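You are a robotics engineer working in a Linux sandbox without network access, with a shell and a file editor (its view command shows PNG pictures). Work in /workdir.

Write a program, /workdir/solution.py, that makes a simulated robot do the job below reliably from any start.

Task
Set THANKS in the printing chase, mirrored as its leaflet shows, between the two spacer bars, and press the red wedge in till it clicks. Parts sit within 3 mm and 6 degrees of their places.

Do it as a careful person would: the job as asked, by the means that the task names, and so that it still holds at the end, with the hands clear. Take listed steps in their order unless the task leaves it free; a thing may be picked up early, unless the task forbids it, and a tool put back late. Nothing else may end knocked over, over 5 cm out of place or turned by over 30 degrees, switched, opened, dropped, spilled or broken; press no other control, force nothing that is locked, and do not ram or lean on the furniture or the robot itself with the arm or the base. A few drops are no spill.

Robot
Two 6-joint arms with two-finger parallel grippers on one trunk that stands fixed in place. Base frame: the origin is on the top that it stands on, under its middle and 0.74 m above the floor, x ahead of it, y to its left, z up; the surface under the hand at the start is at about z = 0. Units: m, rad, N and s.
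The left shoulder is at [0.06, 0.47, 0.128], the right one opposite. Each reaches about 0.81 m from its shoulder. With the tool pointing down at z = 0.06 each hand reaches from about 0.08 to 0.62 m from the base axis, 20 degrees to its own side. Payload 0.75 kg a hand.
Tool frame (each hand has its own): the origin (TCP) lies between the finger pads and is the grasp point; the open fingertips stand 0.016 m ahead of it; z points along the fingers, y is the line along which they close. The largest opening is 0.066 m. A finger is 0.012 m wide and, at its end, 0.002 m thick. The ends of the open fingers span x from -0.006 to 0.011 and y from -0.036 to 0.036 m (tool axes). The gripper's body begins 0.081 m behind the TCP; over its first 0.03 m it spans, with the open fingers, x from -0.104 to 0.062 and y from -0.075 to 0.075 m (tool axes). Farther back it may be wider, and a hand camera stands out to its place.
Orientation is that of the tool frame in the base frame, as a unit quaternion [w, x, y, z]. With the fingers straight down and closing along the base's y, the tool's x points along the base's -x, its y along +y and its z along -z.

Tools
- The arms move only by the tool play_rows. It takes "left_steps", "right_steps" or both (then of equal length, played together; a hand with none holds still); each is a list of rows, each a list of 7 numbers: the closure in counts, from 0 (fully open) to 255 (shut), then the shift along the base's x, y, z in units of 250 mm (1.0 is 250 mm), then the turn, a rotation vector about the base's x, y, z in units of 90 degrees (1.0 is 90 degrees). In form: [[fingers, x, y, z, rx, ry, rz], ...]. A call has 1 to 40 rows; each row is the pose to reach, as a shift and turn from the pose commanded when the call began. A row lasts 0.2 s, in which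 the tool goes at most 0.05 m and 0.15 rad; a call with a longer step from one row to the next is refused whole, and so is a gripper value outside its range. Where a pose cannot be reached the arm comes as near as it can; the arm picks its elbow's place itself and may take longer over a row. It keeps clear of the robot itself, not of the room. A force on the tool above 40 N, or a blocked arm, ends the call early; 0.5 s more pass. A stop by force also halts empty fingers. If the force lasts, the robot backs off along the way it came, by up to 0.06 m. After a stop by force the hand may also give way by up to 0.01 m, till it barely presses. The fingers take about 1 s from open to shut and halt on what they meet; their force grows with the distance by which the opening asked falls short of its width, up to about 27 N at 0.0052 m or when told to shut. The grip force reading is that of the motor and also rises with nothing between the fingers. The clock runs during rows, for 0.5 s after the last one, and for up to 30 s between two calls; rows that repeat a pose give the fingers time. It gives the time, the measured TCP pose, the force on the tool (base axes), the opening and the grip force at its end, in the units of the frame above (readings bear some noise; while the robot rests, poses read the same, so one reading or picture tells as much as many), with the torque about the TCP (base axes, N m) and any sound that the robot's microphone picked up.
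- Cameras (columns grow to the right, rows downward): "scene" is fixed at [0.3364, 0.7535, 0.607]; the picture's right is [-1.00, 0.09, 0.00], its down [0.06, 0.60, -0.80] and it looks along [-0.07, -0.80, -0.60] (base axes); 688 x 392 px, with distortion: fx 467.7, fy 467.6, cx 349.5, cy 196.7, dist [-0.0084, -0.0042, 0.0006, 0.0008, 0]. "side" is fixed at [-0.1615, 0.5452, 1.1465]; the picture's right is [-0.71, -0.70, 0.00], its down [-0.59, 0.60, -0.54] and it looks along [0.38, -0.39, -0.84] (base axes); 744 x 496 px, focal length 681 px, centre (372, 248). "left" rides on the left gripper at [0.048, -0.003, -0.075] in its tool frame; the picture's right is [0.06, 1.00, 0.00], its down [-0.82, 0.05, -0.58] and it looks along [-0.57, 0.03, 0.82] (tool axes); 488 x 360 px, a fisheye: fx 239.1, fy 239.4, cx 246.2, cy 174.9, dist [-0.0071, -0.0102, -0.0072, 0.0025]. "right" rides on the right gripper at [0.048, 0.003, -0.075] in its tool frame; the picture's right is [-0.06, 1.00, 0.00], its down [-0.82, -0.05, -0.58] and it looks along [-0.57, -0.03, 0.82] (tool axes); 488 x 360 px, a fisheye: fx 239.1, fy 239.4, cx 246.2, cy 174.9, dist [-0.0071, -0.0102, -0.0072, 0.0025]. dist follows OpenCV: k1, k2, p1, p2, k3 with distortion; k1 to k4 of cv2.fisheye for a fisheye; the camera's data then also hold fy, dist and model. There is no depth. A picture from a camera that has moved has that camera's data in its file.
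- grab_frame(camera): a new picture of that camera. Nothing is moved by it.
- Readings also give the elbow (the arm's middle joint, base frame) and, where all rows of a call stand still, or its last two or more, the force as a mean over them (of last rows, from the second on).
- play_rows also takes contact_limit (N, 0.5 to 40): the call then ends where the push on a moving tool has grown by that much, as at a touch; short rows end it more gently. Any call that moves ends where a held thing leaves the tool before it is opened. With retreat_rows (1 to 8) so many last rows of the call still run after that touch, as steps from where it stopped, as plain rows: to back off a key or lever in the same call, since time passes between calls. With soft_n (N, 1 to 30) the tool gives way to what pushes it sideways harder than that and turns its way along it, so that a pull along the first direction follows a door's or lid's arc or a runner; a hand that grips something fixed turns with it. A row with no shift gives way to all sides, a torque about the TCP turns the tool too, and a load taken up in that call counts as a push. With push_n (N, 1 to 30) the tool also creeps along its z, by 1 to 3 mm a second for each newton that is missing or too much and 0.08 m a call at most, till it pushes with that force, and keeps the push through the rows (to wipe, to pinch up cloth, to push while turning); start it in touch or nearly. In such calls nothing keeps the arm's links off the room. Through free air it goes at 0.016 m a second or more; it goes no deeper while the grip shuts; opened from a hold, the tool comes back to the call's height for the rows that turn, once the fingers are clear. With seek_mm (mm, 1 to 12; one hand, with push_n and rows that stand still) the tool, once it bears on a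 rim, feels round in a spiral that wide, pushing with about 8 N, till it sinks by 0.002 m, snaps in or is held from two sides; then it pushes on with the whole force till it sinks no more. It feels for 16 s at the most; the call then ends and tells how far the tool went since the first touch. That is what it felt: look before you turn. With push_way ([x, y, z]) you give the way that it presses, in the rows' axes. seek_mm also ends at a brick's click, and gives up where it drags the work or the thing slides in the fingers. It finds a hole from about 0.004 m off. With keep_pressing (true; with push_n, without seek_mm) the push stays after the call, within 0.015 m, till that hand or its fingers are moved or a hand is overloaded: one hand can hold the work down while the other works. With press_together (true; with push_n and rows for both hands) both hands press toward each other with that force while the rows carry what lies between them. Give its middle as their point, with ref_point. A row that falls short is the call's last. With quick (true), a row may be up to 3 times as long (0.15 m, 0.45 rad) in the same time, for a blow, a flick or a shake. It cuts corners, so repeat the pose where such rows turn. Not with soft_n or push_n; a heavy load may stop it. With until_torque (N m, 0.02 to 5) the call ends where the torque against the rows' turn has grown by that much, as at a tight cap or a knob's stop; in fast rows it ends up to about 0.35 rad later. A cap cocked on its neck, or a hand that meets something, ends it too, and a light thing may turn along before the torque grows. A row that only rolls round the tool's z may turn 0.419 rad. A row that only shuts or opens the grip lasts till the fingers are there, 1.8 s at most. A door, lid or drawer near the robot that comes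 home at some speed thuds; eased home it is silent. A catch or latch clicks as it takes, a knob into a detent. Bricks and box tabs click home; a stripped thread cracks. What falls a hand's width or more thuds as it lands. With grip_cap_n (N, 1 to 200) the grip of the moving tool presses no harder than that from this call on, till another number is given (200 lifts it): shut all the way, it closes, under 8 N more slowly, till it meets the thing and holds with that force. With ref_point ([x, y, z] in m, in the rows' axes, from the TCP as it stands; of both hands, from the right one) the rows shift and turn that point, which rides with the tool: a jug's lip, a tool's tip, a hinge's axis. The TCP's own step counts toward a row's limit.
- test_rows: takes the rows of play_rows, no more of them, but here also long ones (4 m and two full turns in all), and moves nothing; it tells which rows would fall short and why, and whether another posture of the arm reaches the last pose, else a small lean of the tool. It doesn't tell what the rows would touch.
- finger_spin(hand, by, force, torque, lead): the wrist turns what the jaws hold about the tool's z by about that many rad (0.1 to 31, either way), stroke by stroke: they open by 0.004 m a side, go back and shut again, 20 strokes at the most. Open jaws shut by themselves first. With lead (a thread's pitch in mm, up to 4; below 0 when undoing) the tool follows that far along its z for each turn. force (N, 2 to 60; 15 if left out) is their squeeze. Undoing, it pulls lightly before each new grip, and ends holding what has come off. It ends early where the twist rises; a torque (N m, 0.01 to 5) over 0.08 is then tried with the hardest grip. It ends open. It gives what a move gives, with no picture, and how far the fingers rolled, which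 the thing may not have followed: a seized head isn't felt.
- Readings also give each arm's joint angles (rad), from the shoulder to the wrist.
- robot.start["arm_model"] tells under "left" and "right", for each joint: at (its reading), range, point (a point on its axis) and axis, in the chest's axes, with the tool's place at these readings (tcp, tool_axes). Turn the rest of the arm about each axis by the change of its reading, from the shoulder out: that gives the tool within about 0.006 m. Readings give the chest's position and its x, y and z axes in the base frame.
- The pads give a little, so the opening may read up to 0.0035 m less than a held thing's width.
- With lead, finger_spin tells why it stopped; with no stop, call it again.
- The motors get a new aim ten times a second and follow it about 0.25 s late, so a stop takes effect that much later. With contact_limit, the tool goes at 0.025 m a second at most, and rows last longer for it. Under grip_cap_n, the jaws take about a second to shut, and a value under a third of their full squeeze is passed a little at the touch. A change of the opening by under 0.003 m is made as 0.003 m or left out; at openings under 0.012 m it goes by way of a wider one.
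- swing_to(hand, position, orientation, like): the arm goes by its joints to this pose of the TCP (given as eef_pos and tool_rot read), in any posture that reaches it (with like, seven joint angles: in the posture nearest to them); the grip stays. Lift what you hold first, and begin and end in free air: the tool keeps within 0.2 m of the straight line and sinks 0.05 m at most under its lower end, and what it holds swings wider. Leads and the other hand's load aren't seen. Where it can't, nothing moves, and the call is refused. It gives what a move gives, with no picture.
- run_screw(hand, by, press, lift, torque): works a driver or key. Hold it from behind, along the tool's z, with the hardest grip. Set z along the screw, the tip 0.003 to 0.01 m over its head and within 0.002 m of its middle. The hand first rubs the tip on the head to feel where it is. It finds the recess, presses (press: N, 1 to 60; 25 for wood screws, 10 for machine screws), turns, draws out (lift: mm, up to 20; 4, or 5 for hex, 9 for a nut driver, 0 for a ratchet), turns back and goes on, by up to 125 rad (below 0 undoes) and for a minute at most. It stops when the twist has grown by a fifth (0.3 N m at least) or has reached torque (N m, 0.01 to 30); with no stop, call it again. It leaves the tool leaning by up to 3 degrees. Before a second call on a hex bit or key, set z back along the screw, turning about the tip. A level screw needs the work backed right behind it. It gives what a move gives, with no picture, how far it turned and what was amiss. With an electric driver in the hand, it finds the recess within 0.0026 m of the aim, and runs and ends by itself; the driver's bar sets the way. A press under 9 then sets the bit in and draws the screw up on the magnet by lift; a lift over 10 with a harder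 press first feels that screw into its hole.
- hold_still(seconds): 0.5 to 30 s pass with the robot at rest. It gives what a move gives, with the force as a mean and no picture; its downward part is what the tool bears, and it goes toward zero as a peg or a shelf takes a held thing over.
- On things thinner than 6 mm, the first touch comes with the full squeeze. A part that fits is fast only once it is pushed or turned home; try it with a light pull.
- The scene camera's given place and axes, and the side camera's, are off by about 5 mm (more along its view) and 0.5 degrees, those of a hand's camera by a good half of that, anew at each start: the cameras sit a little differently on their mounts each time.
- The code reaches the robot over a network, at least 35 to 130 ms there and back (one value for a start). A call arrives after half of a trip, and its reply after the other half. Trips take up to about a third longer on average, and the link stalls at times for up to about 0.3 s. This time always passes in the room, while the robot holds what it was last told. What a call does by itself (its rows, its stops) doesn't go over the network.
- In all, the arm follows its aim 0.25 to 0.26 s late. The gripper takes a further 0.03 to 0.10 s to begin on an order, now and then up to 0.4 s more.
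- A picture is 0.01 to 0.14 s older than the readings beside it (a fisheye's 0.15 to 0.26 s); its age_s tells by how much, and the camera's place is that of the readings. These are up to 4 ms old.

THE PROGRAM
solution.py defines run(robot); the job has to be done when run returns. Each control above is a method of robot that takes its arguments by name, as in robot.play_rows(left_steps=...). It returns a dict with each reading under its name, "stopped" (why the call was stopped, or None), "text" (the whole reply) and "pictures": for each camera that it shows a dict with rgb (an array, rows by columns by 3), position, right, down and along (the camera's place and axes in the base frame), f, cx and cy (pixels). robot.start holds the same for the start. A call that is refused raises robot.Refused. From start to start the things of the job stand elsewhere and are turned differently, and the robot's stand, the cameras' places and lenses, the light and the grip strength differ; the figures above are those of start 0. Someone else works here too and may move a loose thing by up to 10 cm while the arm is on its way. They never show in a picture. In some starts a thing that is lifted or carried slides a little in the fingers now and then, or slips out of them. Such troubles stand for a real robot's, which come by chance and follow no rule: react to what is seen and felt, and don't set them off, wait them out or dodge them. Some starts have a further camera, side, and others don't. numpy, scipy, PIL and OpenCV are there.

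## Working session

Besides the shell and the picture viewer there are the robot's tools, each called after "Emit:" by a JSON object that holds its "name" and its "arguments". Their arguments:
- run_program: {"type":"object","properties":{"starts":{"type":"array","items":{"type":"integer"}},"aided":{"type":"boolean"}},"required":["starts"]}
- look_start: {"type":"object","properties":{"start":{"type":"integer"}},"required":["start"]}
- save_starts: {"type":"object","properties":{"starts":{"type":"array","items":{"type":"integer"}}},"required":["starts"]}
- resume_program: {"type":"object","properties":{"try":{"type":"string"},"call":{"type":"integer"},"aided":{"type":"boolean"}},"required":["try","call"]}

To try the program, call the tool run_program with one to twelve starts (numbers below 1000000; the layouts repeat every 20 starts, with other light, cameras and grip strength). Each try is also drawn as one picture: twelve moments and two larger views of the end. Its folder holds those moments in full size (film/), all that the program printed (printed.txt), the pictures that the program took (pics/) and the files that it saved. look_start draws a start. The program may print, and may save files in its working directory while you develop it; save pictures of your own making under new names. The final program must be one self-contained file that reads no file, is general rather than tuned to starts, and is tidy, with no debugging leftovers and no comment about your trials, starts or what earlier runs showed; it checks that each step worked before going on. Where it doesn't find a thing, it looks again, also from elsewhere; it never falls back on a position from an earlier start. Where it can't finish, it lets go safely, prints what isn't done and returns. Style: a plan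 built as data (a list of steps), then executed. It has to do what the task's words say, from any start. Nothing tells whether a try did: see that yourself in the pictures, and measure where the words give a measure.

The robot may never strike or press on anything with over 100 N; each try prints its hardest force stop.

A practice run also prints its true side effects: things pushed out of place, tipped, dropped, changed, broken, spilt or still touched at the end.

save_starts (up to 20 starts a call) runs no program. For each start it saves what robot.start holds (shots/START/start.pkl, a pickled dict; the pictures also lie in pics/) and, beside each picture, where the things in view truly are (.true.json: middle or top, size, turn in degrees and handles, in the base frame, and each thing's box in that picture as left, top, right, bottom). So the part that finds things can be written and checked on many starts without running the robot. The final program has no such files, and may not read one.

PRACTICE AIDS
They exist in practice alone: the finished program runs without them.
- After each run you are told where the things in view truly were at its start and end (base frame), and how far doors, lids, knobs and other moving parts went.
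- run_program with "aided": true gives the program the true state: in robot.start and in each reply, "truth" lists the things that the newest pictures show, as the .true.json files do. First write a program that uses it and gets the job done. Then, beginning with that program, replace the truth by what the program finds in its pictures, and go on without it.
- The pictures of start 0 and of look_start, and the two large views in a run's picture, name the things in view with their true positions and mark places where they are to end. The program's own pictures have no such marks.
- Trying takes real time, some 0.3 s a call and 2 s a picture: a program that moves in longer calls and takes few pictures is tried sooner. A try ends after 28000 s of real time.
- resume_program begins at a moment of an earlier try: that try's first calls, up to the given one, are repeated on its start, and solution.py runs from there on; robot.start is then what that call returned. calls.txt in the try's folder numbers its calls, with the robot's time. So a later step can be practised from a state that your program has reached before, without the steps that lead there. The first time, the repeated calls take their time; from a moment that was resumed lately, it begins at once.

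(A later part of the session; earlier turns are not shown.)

```bash
cd /workdir; ls; ls dev tmp runs; cat dev/kin.py; cat dev/explib.py
```

```text
dev
pics
runs
shots
solution.py
start0
tmp
dev:
e2.py
e3.py
e4.py
e5.py
explib.py
kin.py
vis.py

runs:
002_start8
003_start0
004_start10
004_start5
005_start10
006_start10
007_start10
007_start8

tmp:
a.png
all.txt
b.png
cam1.pkl
cam2.pkl
f1.py
k1.py
k10.py
k11.py
k2.py
k3.py
k4.py
k5.py
k6.py
k7.py
k8.py
k9.py
m_left0.png
m_left1.png
m_right0.png
m_right1.png
m_scene0.png
m_scene1.png
mont.py
v1.py
v2.py
v3.py
import numpy as np, pickle, cv2
from scipy.spatial.transform import Rotation as Rot
np.set_printoptions(precision=4,suppress=True,linewidth=170)
def q2R(q): return Rot.from_quat([q[1],q[2],q[3],q[0]]).as_matrix()
def rotv(v): return cv2.Rodrigues(np.asarray(v,float))[0]
def logR(R): return Rot.from_matrix(R).as_rotvec()
def T(R=None,p=None):
    M=np.eye(4)
    if R is not None: M[:3,:3]=R
    if p is not None: M[:3,3]=p
    return M
J6=[0,1,3,4,5,6]
class Kin:
    def __init__(s,st,h):
        m=st['arm_model'][h]; c=np.array(st['chest position']); A=np.array(st['chest axes']).T
        s.q0=np.array(m['at'])[J6]; s.pt=np.array(m['point'])[J6]@A.T+c
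        ax=np.array(m['axis'])[J6]@A.T; s.ax=ax/np.linalg.norm(ax,axis=1)[:,None]
        s.M=T(Rot.from_matrix(A@np.array(m['tool_axes']).T).as_matrix(),A@np.array(m['tcp'])+c)
    def fk(s,q,full=False):
        G=np.eye(4); P=[];A=[]
        for i in range(6):
            P.append(G[:3,:3]@s.pt[i]+G[:3,3]); A.append(G[:3,:3]@s.ax[i])
            R=rotv(s.ax[i]*(q[i]-s.q0[i])); G=G@T(R,s.pt[i]-R@s.pt[i])
        G=G@s.M
        if not full: return G
        P=np.array(P);A=np.array(A)
        return G,np.vstack([np.cross(A,G[:3,3]-P).T,A.T]),P,A
    def ik(s,G,q):
        q=np.array(q,float)
        for _ in range(50):
            F,J,_,_=s.fk(q,True); e=np.r_[G[:3,3]-F[:3,3],logR(G[:3,:3]@F[:3,:3].T)]
            if np.abs(e).max()<1e-7: break
            d=np.linalg.solve(J.T@J+1e-8*np.eye(6),J.T@e); q+=d*min(1,0.3/np.abs(d).max())
        return q
def campose(p):
    R=Rot.from_matrix(np.array([p['right'],p['down'],p['along']]).T).as_matrix()
    return T(R,p['position'])
def proj(p,C,P):
    v=(np.asarray(P)-C[:3,3])@C[:3,:3]
    r=np.hypot(v[...,0],v[...,1])+1e-12; th=np.arctan2(r,v[...,2]); k=p['dist']; t2=th*th
    td=th*(1+t2*(k[0]+t2*(k[1]+t2*(k[2]+t2*k[3]))))
    return np.stack([p['f']*td*v[...,0]/r+p['cx'],p['fy']*td*v[...,1]/r+p['cy']],-1)
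def rays(p,uv):
    uv=np.asarray(uv,float); a=(uv[...,0]-p['cx'])/p['f']; b=(uv[...,1]-p['cy'])/p['fy']; td=np.hypot(a,b)+1e-12; th=td.copy(); k=p['dist']
    for _ in range(8):
        t2=th*th; th=td/(1+t2*(k[0]+t2*(k[1]+t2*(k[2]+t2*k[3]))))
    return np.stack([np.sin(th)*a/td,np.sin(th)*b/td,np.cos(th)],-1)
def topview(p,C,c,half,res,z):
    # rows: -x downward, cols: -y rightward (robot's view)
    xs=c[0]+half[0]-np.arange(int(2*half[0]/res))*res; ys=c[1]+half[1]-np.arange(int(2*half[1]/res))*res
    X,Y=np.meshgrid(xs,ys,indexing='ij'); uv=proj(p,C,np.stack([X,Y,X*0+z],-1)).astype(np.float32)
    return cv2.remap(p['rgb'],uv[...,0],uv[...,1],cv2.INTER_CUBIC)
import numpy as np, pickle
from scipy.spatial.transform import Rotation as Rot
np.set_printoptions(precision=4,suppress=True,linewidth=160)
def q2R(q): return Rot.from_quat([q[1],q[2],q[3],q[0]]).as_matrix()
R0=np.diag([-1.,1,-1])
Rx=lambda d: Rot.from_euler('x',d,degrees=True).as_matrix()
Ry=lambda d: Rot.from_euler('y',d,degrees=True).as_matrix()
Rz=lambda d: Rot.from_euler('z',d,degrees=True).as_matrix()
class X:
    def __init__(s,robot):
        s.robot=robot; st=robot.start; s.last=st
        s.cmd={h:(np.array(st[h+'_eef_pos']),q2R(st[h+'_tool_rot'])) for h in ('left','right')}
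        s.g={'left':0,'right':0}; s.log=[]
    def move(s,h,p=None,R=None,g=None,hold=2,step=0.03,quiet=False,**kw):
        p0,Rc=s.cmd[h]; p=p0 if p is None else np.array(p,float); R=Rc if R is None else R
        if g is not None: s.g[h]=g
        rv=Rot.from_matrix(R@Rc.T).as_rotvec()
        n=int(max(np.linalg.norm(p-p0)/step,np.linalg.norm(rv)/0.12))+1
        rows=[[s.g[h],*((p-p0)*(i+1)/n/0.25),*(rv*(i+1)/n/(np.pi/2))] for i in range(n)]
        rows+= [rows[-1]]*hold
        r=s.robot.play_rows(**{h+'_steps':[[float(x) for x in w] for w in rows]},**kw)
        s.cmd[h]=(p,R); s.last=r
        extra=[k for k in r if not (k.startswith(('left_','right_','chest')) or 'allow a turn' in k or k in('stopped','text','time_s','truth','pictures'))]
        if not quiet: print(h,'cmd',p,'err mm',(np.array(r[h+'_eef_pos'])-p)*1000,'rot',np.degrees(Rot.from_matrix(q2R(r[h+'_tool_rot'])@R.T).as_rotvec()).round(1),'F',r.get(h+'_mean force',r[h+'_force']),'w',r[h+'_width'],r[h+'_finger_force'],r['stopped'],[(k,r[k]) for k in extra])
        return r
    def shot(s,c,name):
        r=s.robot.grab_frame(camera=c)
        s.log.append(dict(name=name,cam=c,pic=r['pictures'][c],truth=r.get('truth'),read={k:v for k,v in s.last.items() if k not in('pictures','text','truth')},cmd=dict(s.cmd)))
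        return r
    def save(s): pickle.dump(s.log,open('log.pkl','wb'))
```

```bash
cd /workdir; cat dev/vis.py
```

```text
from kin import *
TABLE=(150,170,165)
COL=dict(bed=((205,205,205),(110,110,110)),frame=((85,98,112),(25,28,32)),wood=((215,175,120),(110,80,40)),ink=((95,70,80),(45,30,35)),bar=((175,110,75),(80,40,20)),red=((195,55,55),(120,20,20)))
def box(x0,x1,y0,y1,z0,z1,col): return ((x0+x1)/2,(y0+y1)/2,(z0+z1)/2,(x1-x0)/2,(y1-y0)/2,(z1-z0)/2,0.,col)
class Shape:
    def __init__(s,boxes,gap=2.5,counts=None):
        a=np.array([b[:7] for b in boxes],float); s.c=a[:,:3]*1e-3; s.h=a[:,3:6]*1e-3
        s.R=np.array([rotv([0,0,y]) for y in a[:,6]]); s.col=np.array([COL[b[7]] for b in boxes],float)
        P=[];D=[];s.counts=[];k=0
        for c,h,R in zip(s.c,s.h,s.R):
            for i in range(3):
                n=int(2*h[i]*1e3/gap+0.3) if counts is None else counts[k]; k+=1; s.counts.append(n)
                for a_,b_ in ((1,1),(1,-1),(-1,1),(-1,-1)):
                    q=np.zeros((n,3)); q[:,i]=(np.arange(n)+.5)/max(n,1)*2-1; q[:,(i+1)%3]=a_; q[:,(i+2)%3]=b_
                    P.append((q*h)@R.T+c); D.append(np.tile(R[:,i],(n,1)))
        s.P=np.vstack(P); s.D=np.vstack(D)
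def cast(bodies,o,d):
    depth=np.full(len(d),9.); col=np.full((len(d),3),np.nan)
    for sh,G in bodies:
        rad=np.linalg.norm(np.abs(sh.c)+np.linalg.norm(sh.h,axis=1)[:,None]*0+sh.h,axis=1).max()*1.2
        v=G[:3,3]-o; near=np.nonzero(v@v-(d@v)**2<rad**2)[0]
        if not len(near): continue
        for c,h,R,cl in zip(sh.c,sh.h,sh.R,sh.col):
            A=G[:3,:3]@R; oo=(o-G[:3,3]-G[:3,:3]@c)@A; dd=d[near]@A; dd[np.abs(dd)<1e-9]=1e-9
            m=-oo/dd; e=h/np.abs(dd); t0=m-e; t=t0.max(1); hit=(t<(m+e).min(1))&(t>0)&(t<depth[near])
            up=np.abs(A[2]).argmax(); i=near[hit]; depth[i]=t[hit]; col[i]=np.where((t0[hit].argmax(1)==up)[:,None],cl[0],cl[1])
    return depth,col
def finger_mask(p,E,w,grow=3):
    m=np.zeros(p['rgb'].shape[:2],np.uint8)
    out=np.array([(-60,7,-70),(-29,6,-52),(-2.1,0,17),(6.6,0,18),(6.8,3,18),(19,22,-30),(23,22,-38),(25,32,-40),(25,90,-40),(0,90,-75)])*1e-3
    pts=np.vstack([a+(b-a)*np.linspace(0,1,8)[:,None] for a,b in zip(out,np.roll(out,-1,0))])
    for sg in (-1,1):
        uv=proj(p,E,(pts+[0,w/2,0])*[1,sg,1]); cv2.fillPoly(m,[np.round(uv).astype(np.int32)],1)
    v,u=np.indices(m.shape); m[np.hypot(u-p['cx'],v-p['cy'])>252]=1
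    m[[0,-1]]=1; m[:,[0,-1]]=1
    return cv2.dilate(m,np.ones((2*grow+1,)*2,np.uint8))>0
def prep(p): return cv2.GaussianBlur(p['rgb'].astype(np.float32),(0,0),0.6)
def search(img,mask,uv,n,d,reach):
    t=np.arange(-reach-1,reach+1.1,1.0); tan=n[:,::-1]*[1,-1]; prof=0
    base=uv[:,None]+t[None,:,None]*n[:,None]
    for k in (-1.2,0,1.2):
        q=(base+k*tan[:,None]).astype(np.float32); prof=prof+cv2.remap(img,q[...,0],q[...,1],cv2.INTER_LINEAR,borderMode=cv2.BORDER_REPLICATE)/3
    f=(prof*d[:,None]).sum(2); g=np.diff(f,axis=1); tm=(t[1:]+t[:-1])/2
    q=base.astype(np.float32); bad=cv2.remap(mask.astype(np.uint8),q[...,0],q[...,1],cv2.INTER_NEAREST,borderValue=1)>0
    pk=(g[:,1:-1]>=g[:,:-2])&(g[:,1:-1]>g[:,2:])&~bad[:,1:-2]&~bad[:,2:-1]
    sc=np.where(pk,g[:,1:-1],0)*np.exp(-0.5*(tm[1:-1]/(0.8*reach))**2); j=sc.argmax(1)+1; i=np.arange(len(uv))
    a,b,c=g[i,j-1],g[i,j],g[i,j+1]; off=tm[j]+np.clip(0.5*(a-c)/np.minimum(a-2*b+c,-1e-6),-.5,.5)
    return off,np.where(sc.max(1)>0,b,0)
def match(p,img,mask,C,sh,G,bodies,reach):
    P=sh.P@G[:3,:3].T+G[:3,3]; uv=proj(p,C,P); H,W=mask.shape
    iu=np.clip(np.round(uv).astype(int),0,[W-1,H-1]); idx=np.nonzero(~mask[iu[:,1],iu[:,0]])[0]
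    if not len(idx): return None
    P=P[idx]; uv=uv[idx]; tn=proj(p,C,P+1e-4*sh.D[idx]@G[:3,:3].T)-uv; ln=np.linalg.norm(tn,axis=1)+1e-12; n=tn[:,::-1]*[1,-1]/ln[:,None]
    q=uv[:,None]+np.array([-2.5,-.15,.15,2.5])[None,:,None]*n[:,None]
    dep,col=cast(bodies,C[:3,3],rays(p,q.reshape(-1,2))@C[:3,:3].T); dep=dep.reshape(-1,4); col=col.reshape(-1,4,3)
    dist=np.linalg.norm(P-C[:3,3],axis=1)
    vis=(np.abs(dep[:,1:3]-dist[:,None]).min(1)<0.001)
    with np.errstate(all='ignore'):
        lum=np.nan_to_num(np.fmax(col[:,1].mean(1),col[:,2].mean(1)))
    grey=np.nan_to_num(np.fmax(col[:,1,0]-col[:,1,2],col[:,2,0]-col[:,2,2]))<20
    ground=np.where(grey[:,None],np.array(TABLE,float),lum[:,None]*np.ones(3))
    col=np.where(np.isnan(col),ground[:,None],col); st=np.linalg.norm(np.diff(col,axis=1),axis=2)
    ok=vis&(st[:,1]>40)&(st[:,1]>=0.99*np.maximum(st[:,0],st[:,2]))&(ln>0.03)
    if not ok.any(): return None
    d=(col[ok,2]-col[ok,1])/st[ok,1][:,None]
    off,g=search(img,mask,uv[ok],n[ok],d,reach)
    return dict(idx=idx[ok],uv=uv[ok]+off[:,None]*n[ok],n=n[ok],g=g,w=np.clip(g/12,0,1)*(g>3),off=off)
def nudge(G,x,c):
    R=rotv(x[3:]); return T(R,c-R@c+x[:3])@G
def fitcam(p,img,mask,C,targets,bodies,reaches=(12,8,5,3,3),sig=(0.02,0.1)):
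    C0=C.copy(); x=np.zeros(6); W0=1/np.repeat(sig,3)
    for reach in reaches:
        C=nudge(C0,x,C0[:3,3]); ms=[(match(p,img,mask,C,sh,G,bodies,reach),sh,G) for sh,G in targets]; ms=[m for m in ms if m[0]]
        P=np.vstack([sh.P[m['idx']]@G[:3,:3].T+G[:3,3] for m,sh,G in ms]); uv,n,w=(np.concatenate([m[0][k] for m in ms]) for k in('uv','n','w'))
        f=lambda x:((proj(p,nudge(C0,x,C0[:3,3]),P)-uv)*n).sum(1)
        for it in range(4):
            r=f(x); J=np.array([(f(x+1e-6*e)-r)/1e-6 for e in np.eye(6)]).T; s=max(0.5,reach/3/(1+it)); ww=w/(1+(r/s)**2)
            Hs=J.T@(J*ww[:,None])+np.diag(W0**2); x=x-np.linalg.solve(Hs,J.T@(ww*r)+W0**2*x)
    r=f(x); return nudge(C0,x,C0[:3,3]),ms,r,w,np.linalg.inv(Hs)
def draw(p,C,ms,sc=2):
    im=cv2.resize(p['rgb'][:,:,::-1],None,fx=sc,fy=sc,interpolation=cv2.INTER_CUBIC)
    for m,sh,G in ms:
        uv=proj(p,C,sh.P[m['idx']]@G[:3,:3].T+G[:3,3]); r=((uv-m['uv'])*m['n']).sum(1)
        for u,rr,w in zip(uv,r,m['w']): cv2.circle(im,tuple(np.round((u+.5)*sc-.5).astype(int).tolist()),1,(0,255,0) if abs(rr)<0.7 and w>0 else (0,0,255),-1)
    return im
def chase_boxes(v):
    zb,zt,xo0,xo1,yo,xi0,xi1,yi,xn,yn=v
    return [box(-66.5,66.5,-107.5,107.5,0,zb,'bed'),box(xi1,xo1,-yo,yo,zb,zt,'frame'),box(xo0,xi1,yi,yo,zb,zt,'frame'),box(xo0,xi1,-yo,-yi,zb,zt,'frame'),
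            box(xo0,xi0,yn,yi,zb,zt,'frame'),box(xo0,xi0,-yi,-yn,zb,zt,'frame'),box(xo0,xn,-yn,yn,zb,zt,'frame')]
def toolpose(e,h=None):
    h=h or e['cam']; return T(q2R(e['read'][h+'_tool_rot']),e['read'][h+'_eef_pos'])
def coarse_chase(p,C,mask,sh,c):
    # template search in a top view
    res=0.002; best=None
    g=dict(p); g['rgb']=np.dstack([p['rgb'].astype(np.float32).mean(2),(~mask).astype(np.float32),np.zeros(mask.shape,np.float32)])
    for z in (0.005,0.02,0.035):
        tv=topview(g,C,c,(0.11,0.15),res,z); val=tv[...,1]>0.9; I=np.where(val,tv[...,0]-tv[...,0][val].mean(),0).astype(np.float32)
        for yaw in (-6,-3,0,3,6):
            X,Y=np.meshgrid(0.07-np.arange(71)*res,0.11-np.arange(111)*res,indexing='ij'); q=np.stack([X,Y,X*0],-1)@rotv([0,0,np.radians(yaw)])
            fr=np.zeros(X.shape,bool)
            for cc,hh in zip(sh.c[1:],sh.h[1:]): fr|=(np.abs(q[...,:2]-cc[:2])<=hh[:2]).all(-1)
            pl=(np.abs(q[...,:2])<=sh.h[0,:2]).all(-1); tp=np.where(fr,-1.,np.where(pl,1.,0.3)).astype(np.float32)
            s=cv2.matchTemplate(I,tp,cv2.TM_CCORR); k=np.unravel_index(s.argmax(),s.shape)
            if best is None or s.max()>best[0]: best=(s.max(),z,yaw,np.array([c[0]+0.11-0.07-k[0]*res,c[1]+0.15-0.11-k[1]*res]))
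            best=best
    _,z,yaw,xy=best
    return T(rotv([0,0,np.radians(yaw)]),[*xy,z-0.02])
```

```bash
cd /workdir; cat tmp/f1.py; cat tmp/v2.py; cat dev/e5.py
```

```text
import sys,time; sys.path.insert(0,'dev')
from vis import *
from scipy.optimize import least_squares
views=[]; groups={}
def add(key,p,G,w):
    E=np.linalg.inv(G)@campose(p); g=groups.setdefault(key,dict(E=E,x=np.zeros(6),k=len(groups))); views.append((g,p,prep(p),w))
for s in range(20):
    st=pickle.load(open(f'shots/{s}/start.pkl','rb'))
    for h in('left','right'): add((s,h),st['pictures'][h],T(q2R(st[h+'_tool_rot']),st[h+'_eef_pos']),st[h+'_width'])
for s in (10,5):
    log=pickle.load(open(f'runs/004_start{s}/log.pkl','rb'))
    for e in log:
        if e['name']=='fing' and e['read'][e['cam']+'_width']>0.01: add((s,e['cam']),e['pic'],toolpose(e),e['read'][e['cam']+'_width'])
# params mm: A(x,y,z) B(x,y,z) C(x,y) at z=-10 ; A2(x,y) at z=14; D(x,y) at z=-20
v=np.array([6,0,16,-3,0,16,-13,2, 6.5,3,15,16.])
def lines(v): return [(v[0:3],v[3:6],(0.2,0.8),6),(v[3:6],np.r_[v[6:8],-10],(0.1,1),16),(np.r_[v[10:12],-20],np.r_[v[8:10],14],(0,1),22)]
def pts(v,w):
    P=[];D=[];S=[]
    for sg in(-1,1):
        for a,b,r,n in lines(v):
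            t=np.linspace(*r,n)[:,None]; P.append(((a+(b-a)*t)*1e-3+[0,w/2,0])*[1,sg,1]); D.append(np.tile((b-a)*[1,sg,1],(n,1))); S+=[sg]*n
    return np.vstack(P),np.vstack(D),np.array(S)
EE=lambda g,x:T(rotv(x[3:]),x[:3])@g['E'] if False else nudge(g['E'],x,g['E'][:3,3])
for reach in (16,16,10,6,3,3):
    M=[]
    for g,p,img,w in views:
        P,D,S=pts(v,w); E=EE(g,g['x']); uv=proj(p,E,P); tn=proj(p,E,P+1e-6*D)-uv; n=tn[:,::-1]*[1,-1]/np.linalg.norm(tn,axis=1)[:,None]*-S[:,None]
        lg=40*np.log(img+15)
        off,gr=search(img if reach<5 else lg,np.zeros(img.shape[:2],bool),uv,n,np.tile([.577]*3,(len(n),1)),reach)
        M.append((uv+off[:,None]*n,n,np.clip(gr/15,0,1)))
    pr=np.array([.003]*3+[.005]*3)
    def rv(k,v,x):
        g,p,img,w=views[k]; return ((proj(p,EE(g,x),pts(v,w)[0])-M[k][0])*M[k][1]).sum(1)
    for it in range(4):
        N=12+6*len(groups); H=np.zeros((N,N)); b=np.zeros(N); H[:12,:12]+=np.eye(12)*1e-2; rr=[]
        for g in groups.values():
            i=np.arange(6)+12+6*g['k']; H[i,i]+=1/pr**2; b[i]+=g['x']/pr**2
        for k,(g,p,img,w) in enumerate(views):
            r=rv(k,v,g['x']); J=np.c_[np.array([(rv(k,v+.01*e,g['x'])-r)/.01 for e in np.eye(12)]).T,np.array([(rv(k,v,g['x']+1e-6*e)-r)/1e-6 for e in np.eye(6)]).T]
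            ww=M[k][2]/(1+(r/max(.5,reach/4/(1+it)))**2); i=np.r_[np.arange(12),np.arange(6)+12+6*g['k']]; H[np.ix_(i,i)]+=J.T@(J*ww[:,None]); b[i]+=J.T@(ww*r); rr.append(np.median(np.abs(r)))
        H[2,2]+=1;H[5,5]+=1;H[2,5]-=1;H[5,2]-=1; b[2]+=v[2]-v[5]; b[5]-=v[2]-v[5]
        d=-np.linalg.solve(H,b); v+=d[:12]
        for g in groups.values(): g['x']+=d[12+6*g['k']:18+6*g['k']]
    print(v.round(2),np.round(np.percentile(rr,[50,90,100]),2))
X=np.array([g['x'] for g in groups.values()]); print(X.mean(0)*1e3,X.std(0)*1e3)
for k in((10,'left'),(10,'right'),(5,'left'),(5,'right')): print(k,(groups[k]['x']*1e3).round(1))
print(np.round(rr,2))
import pickle,cv2,numpy as np,sys
log=pickle.load(open(sys.argv[1]+'/log.pkl','rb'))
idx=[int(a) for a in sys.argv[3:]]
sc=float(sys.argv[2])
ims=[]
for i in idx:
    im=cv2.resize(log[i]['pic']['rgb'][:,:,::-1],None,fx=sc,fy=sc,interpolation=cv2.INTER_CUBIC); cv2.putText(im,str(i),(5,25),0,0.8,(0,0,255),2); ims.append(im)
n=3 if len(ims)>4 else 2
while len(ims)%n: ims.append(ims[0]*0)
cv2.imwrite('/workdir/tmp/a.png',np.vstack([np.hstack(ims[i:i+n]) for i in range(0,len(ims),n)]))
def run(robot):
    x=X(robot); tr=robot.start['truth']
    for h in x.cmd: x.cmd[h]=(x.cmd[h][0]+[0,0,0.01],R0)
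    cy=[t for t in tr if 'chase' in t['name']][0]['centre'][1]
    def mv(*a,**k):
        r=x.move(*a,quiet=True,hold=1,**k)
        if r['stopped'] or 'out of reach' in r['text']: x.save(); raise SystemExit('stop '+str(a))
    mv('right',[0.25,-0.33,0.22])
    for p,yaw in [((0.33,0.04,0.12),0),((0.33,0.04,0.1),-90),((0.33,0.1,0.07),-90)]:
        mv('left',p,Rz(yaw)@R0); x.shot('left','chase')
    for yaw in (-90,-170):
        for t in tr:
            if 'letter' in t['name']:
                R=Rz(yaw)@R0; p=np.array(t['centre'])-R[:,0]*0.02; p[2]=0.06
                mv('left',p,R); x.shot('left',t['name'].split()[1])
    mv('left',[0.25,0.33,0.22],Rz(-90)@R0)
    for p,yaw in [((0.33,-0.08,0.12),0),((0.33,-0.1,0.1),90),((0.33,-0.15,0.07),90)]:
        mv('right',p,Rz(yaw)@R0); x.shot('right','chase')
    w=np.array([t for t in tr if 'wedge' in t['name']][0]['centre'])
    for yaw in (180,135,90,45,0,-45,-90):
        for d,tilt in ((-0.01,0),(0.0,-25)):
            R=Rz(yaw)@Ry(tilt)@R0; p=w+Rz(yaw)@[-d,0,0]; p[2]=0.07
            if tilt: p=w+Rz(yaw)@[-0.035,0,0]; p[2]=0.06
            mv('right',p,R); x.shot('right','wedge')
    x.save()
```

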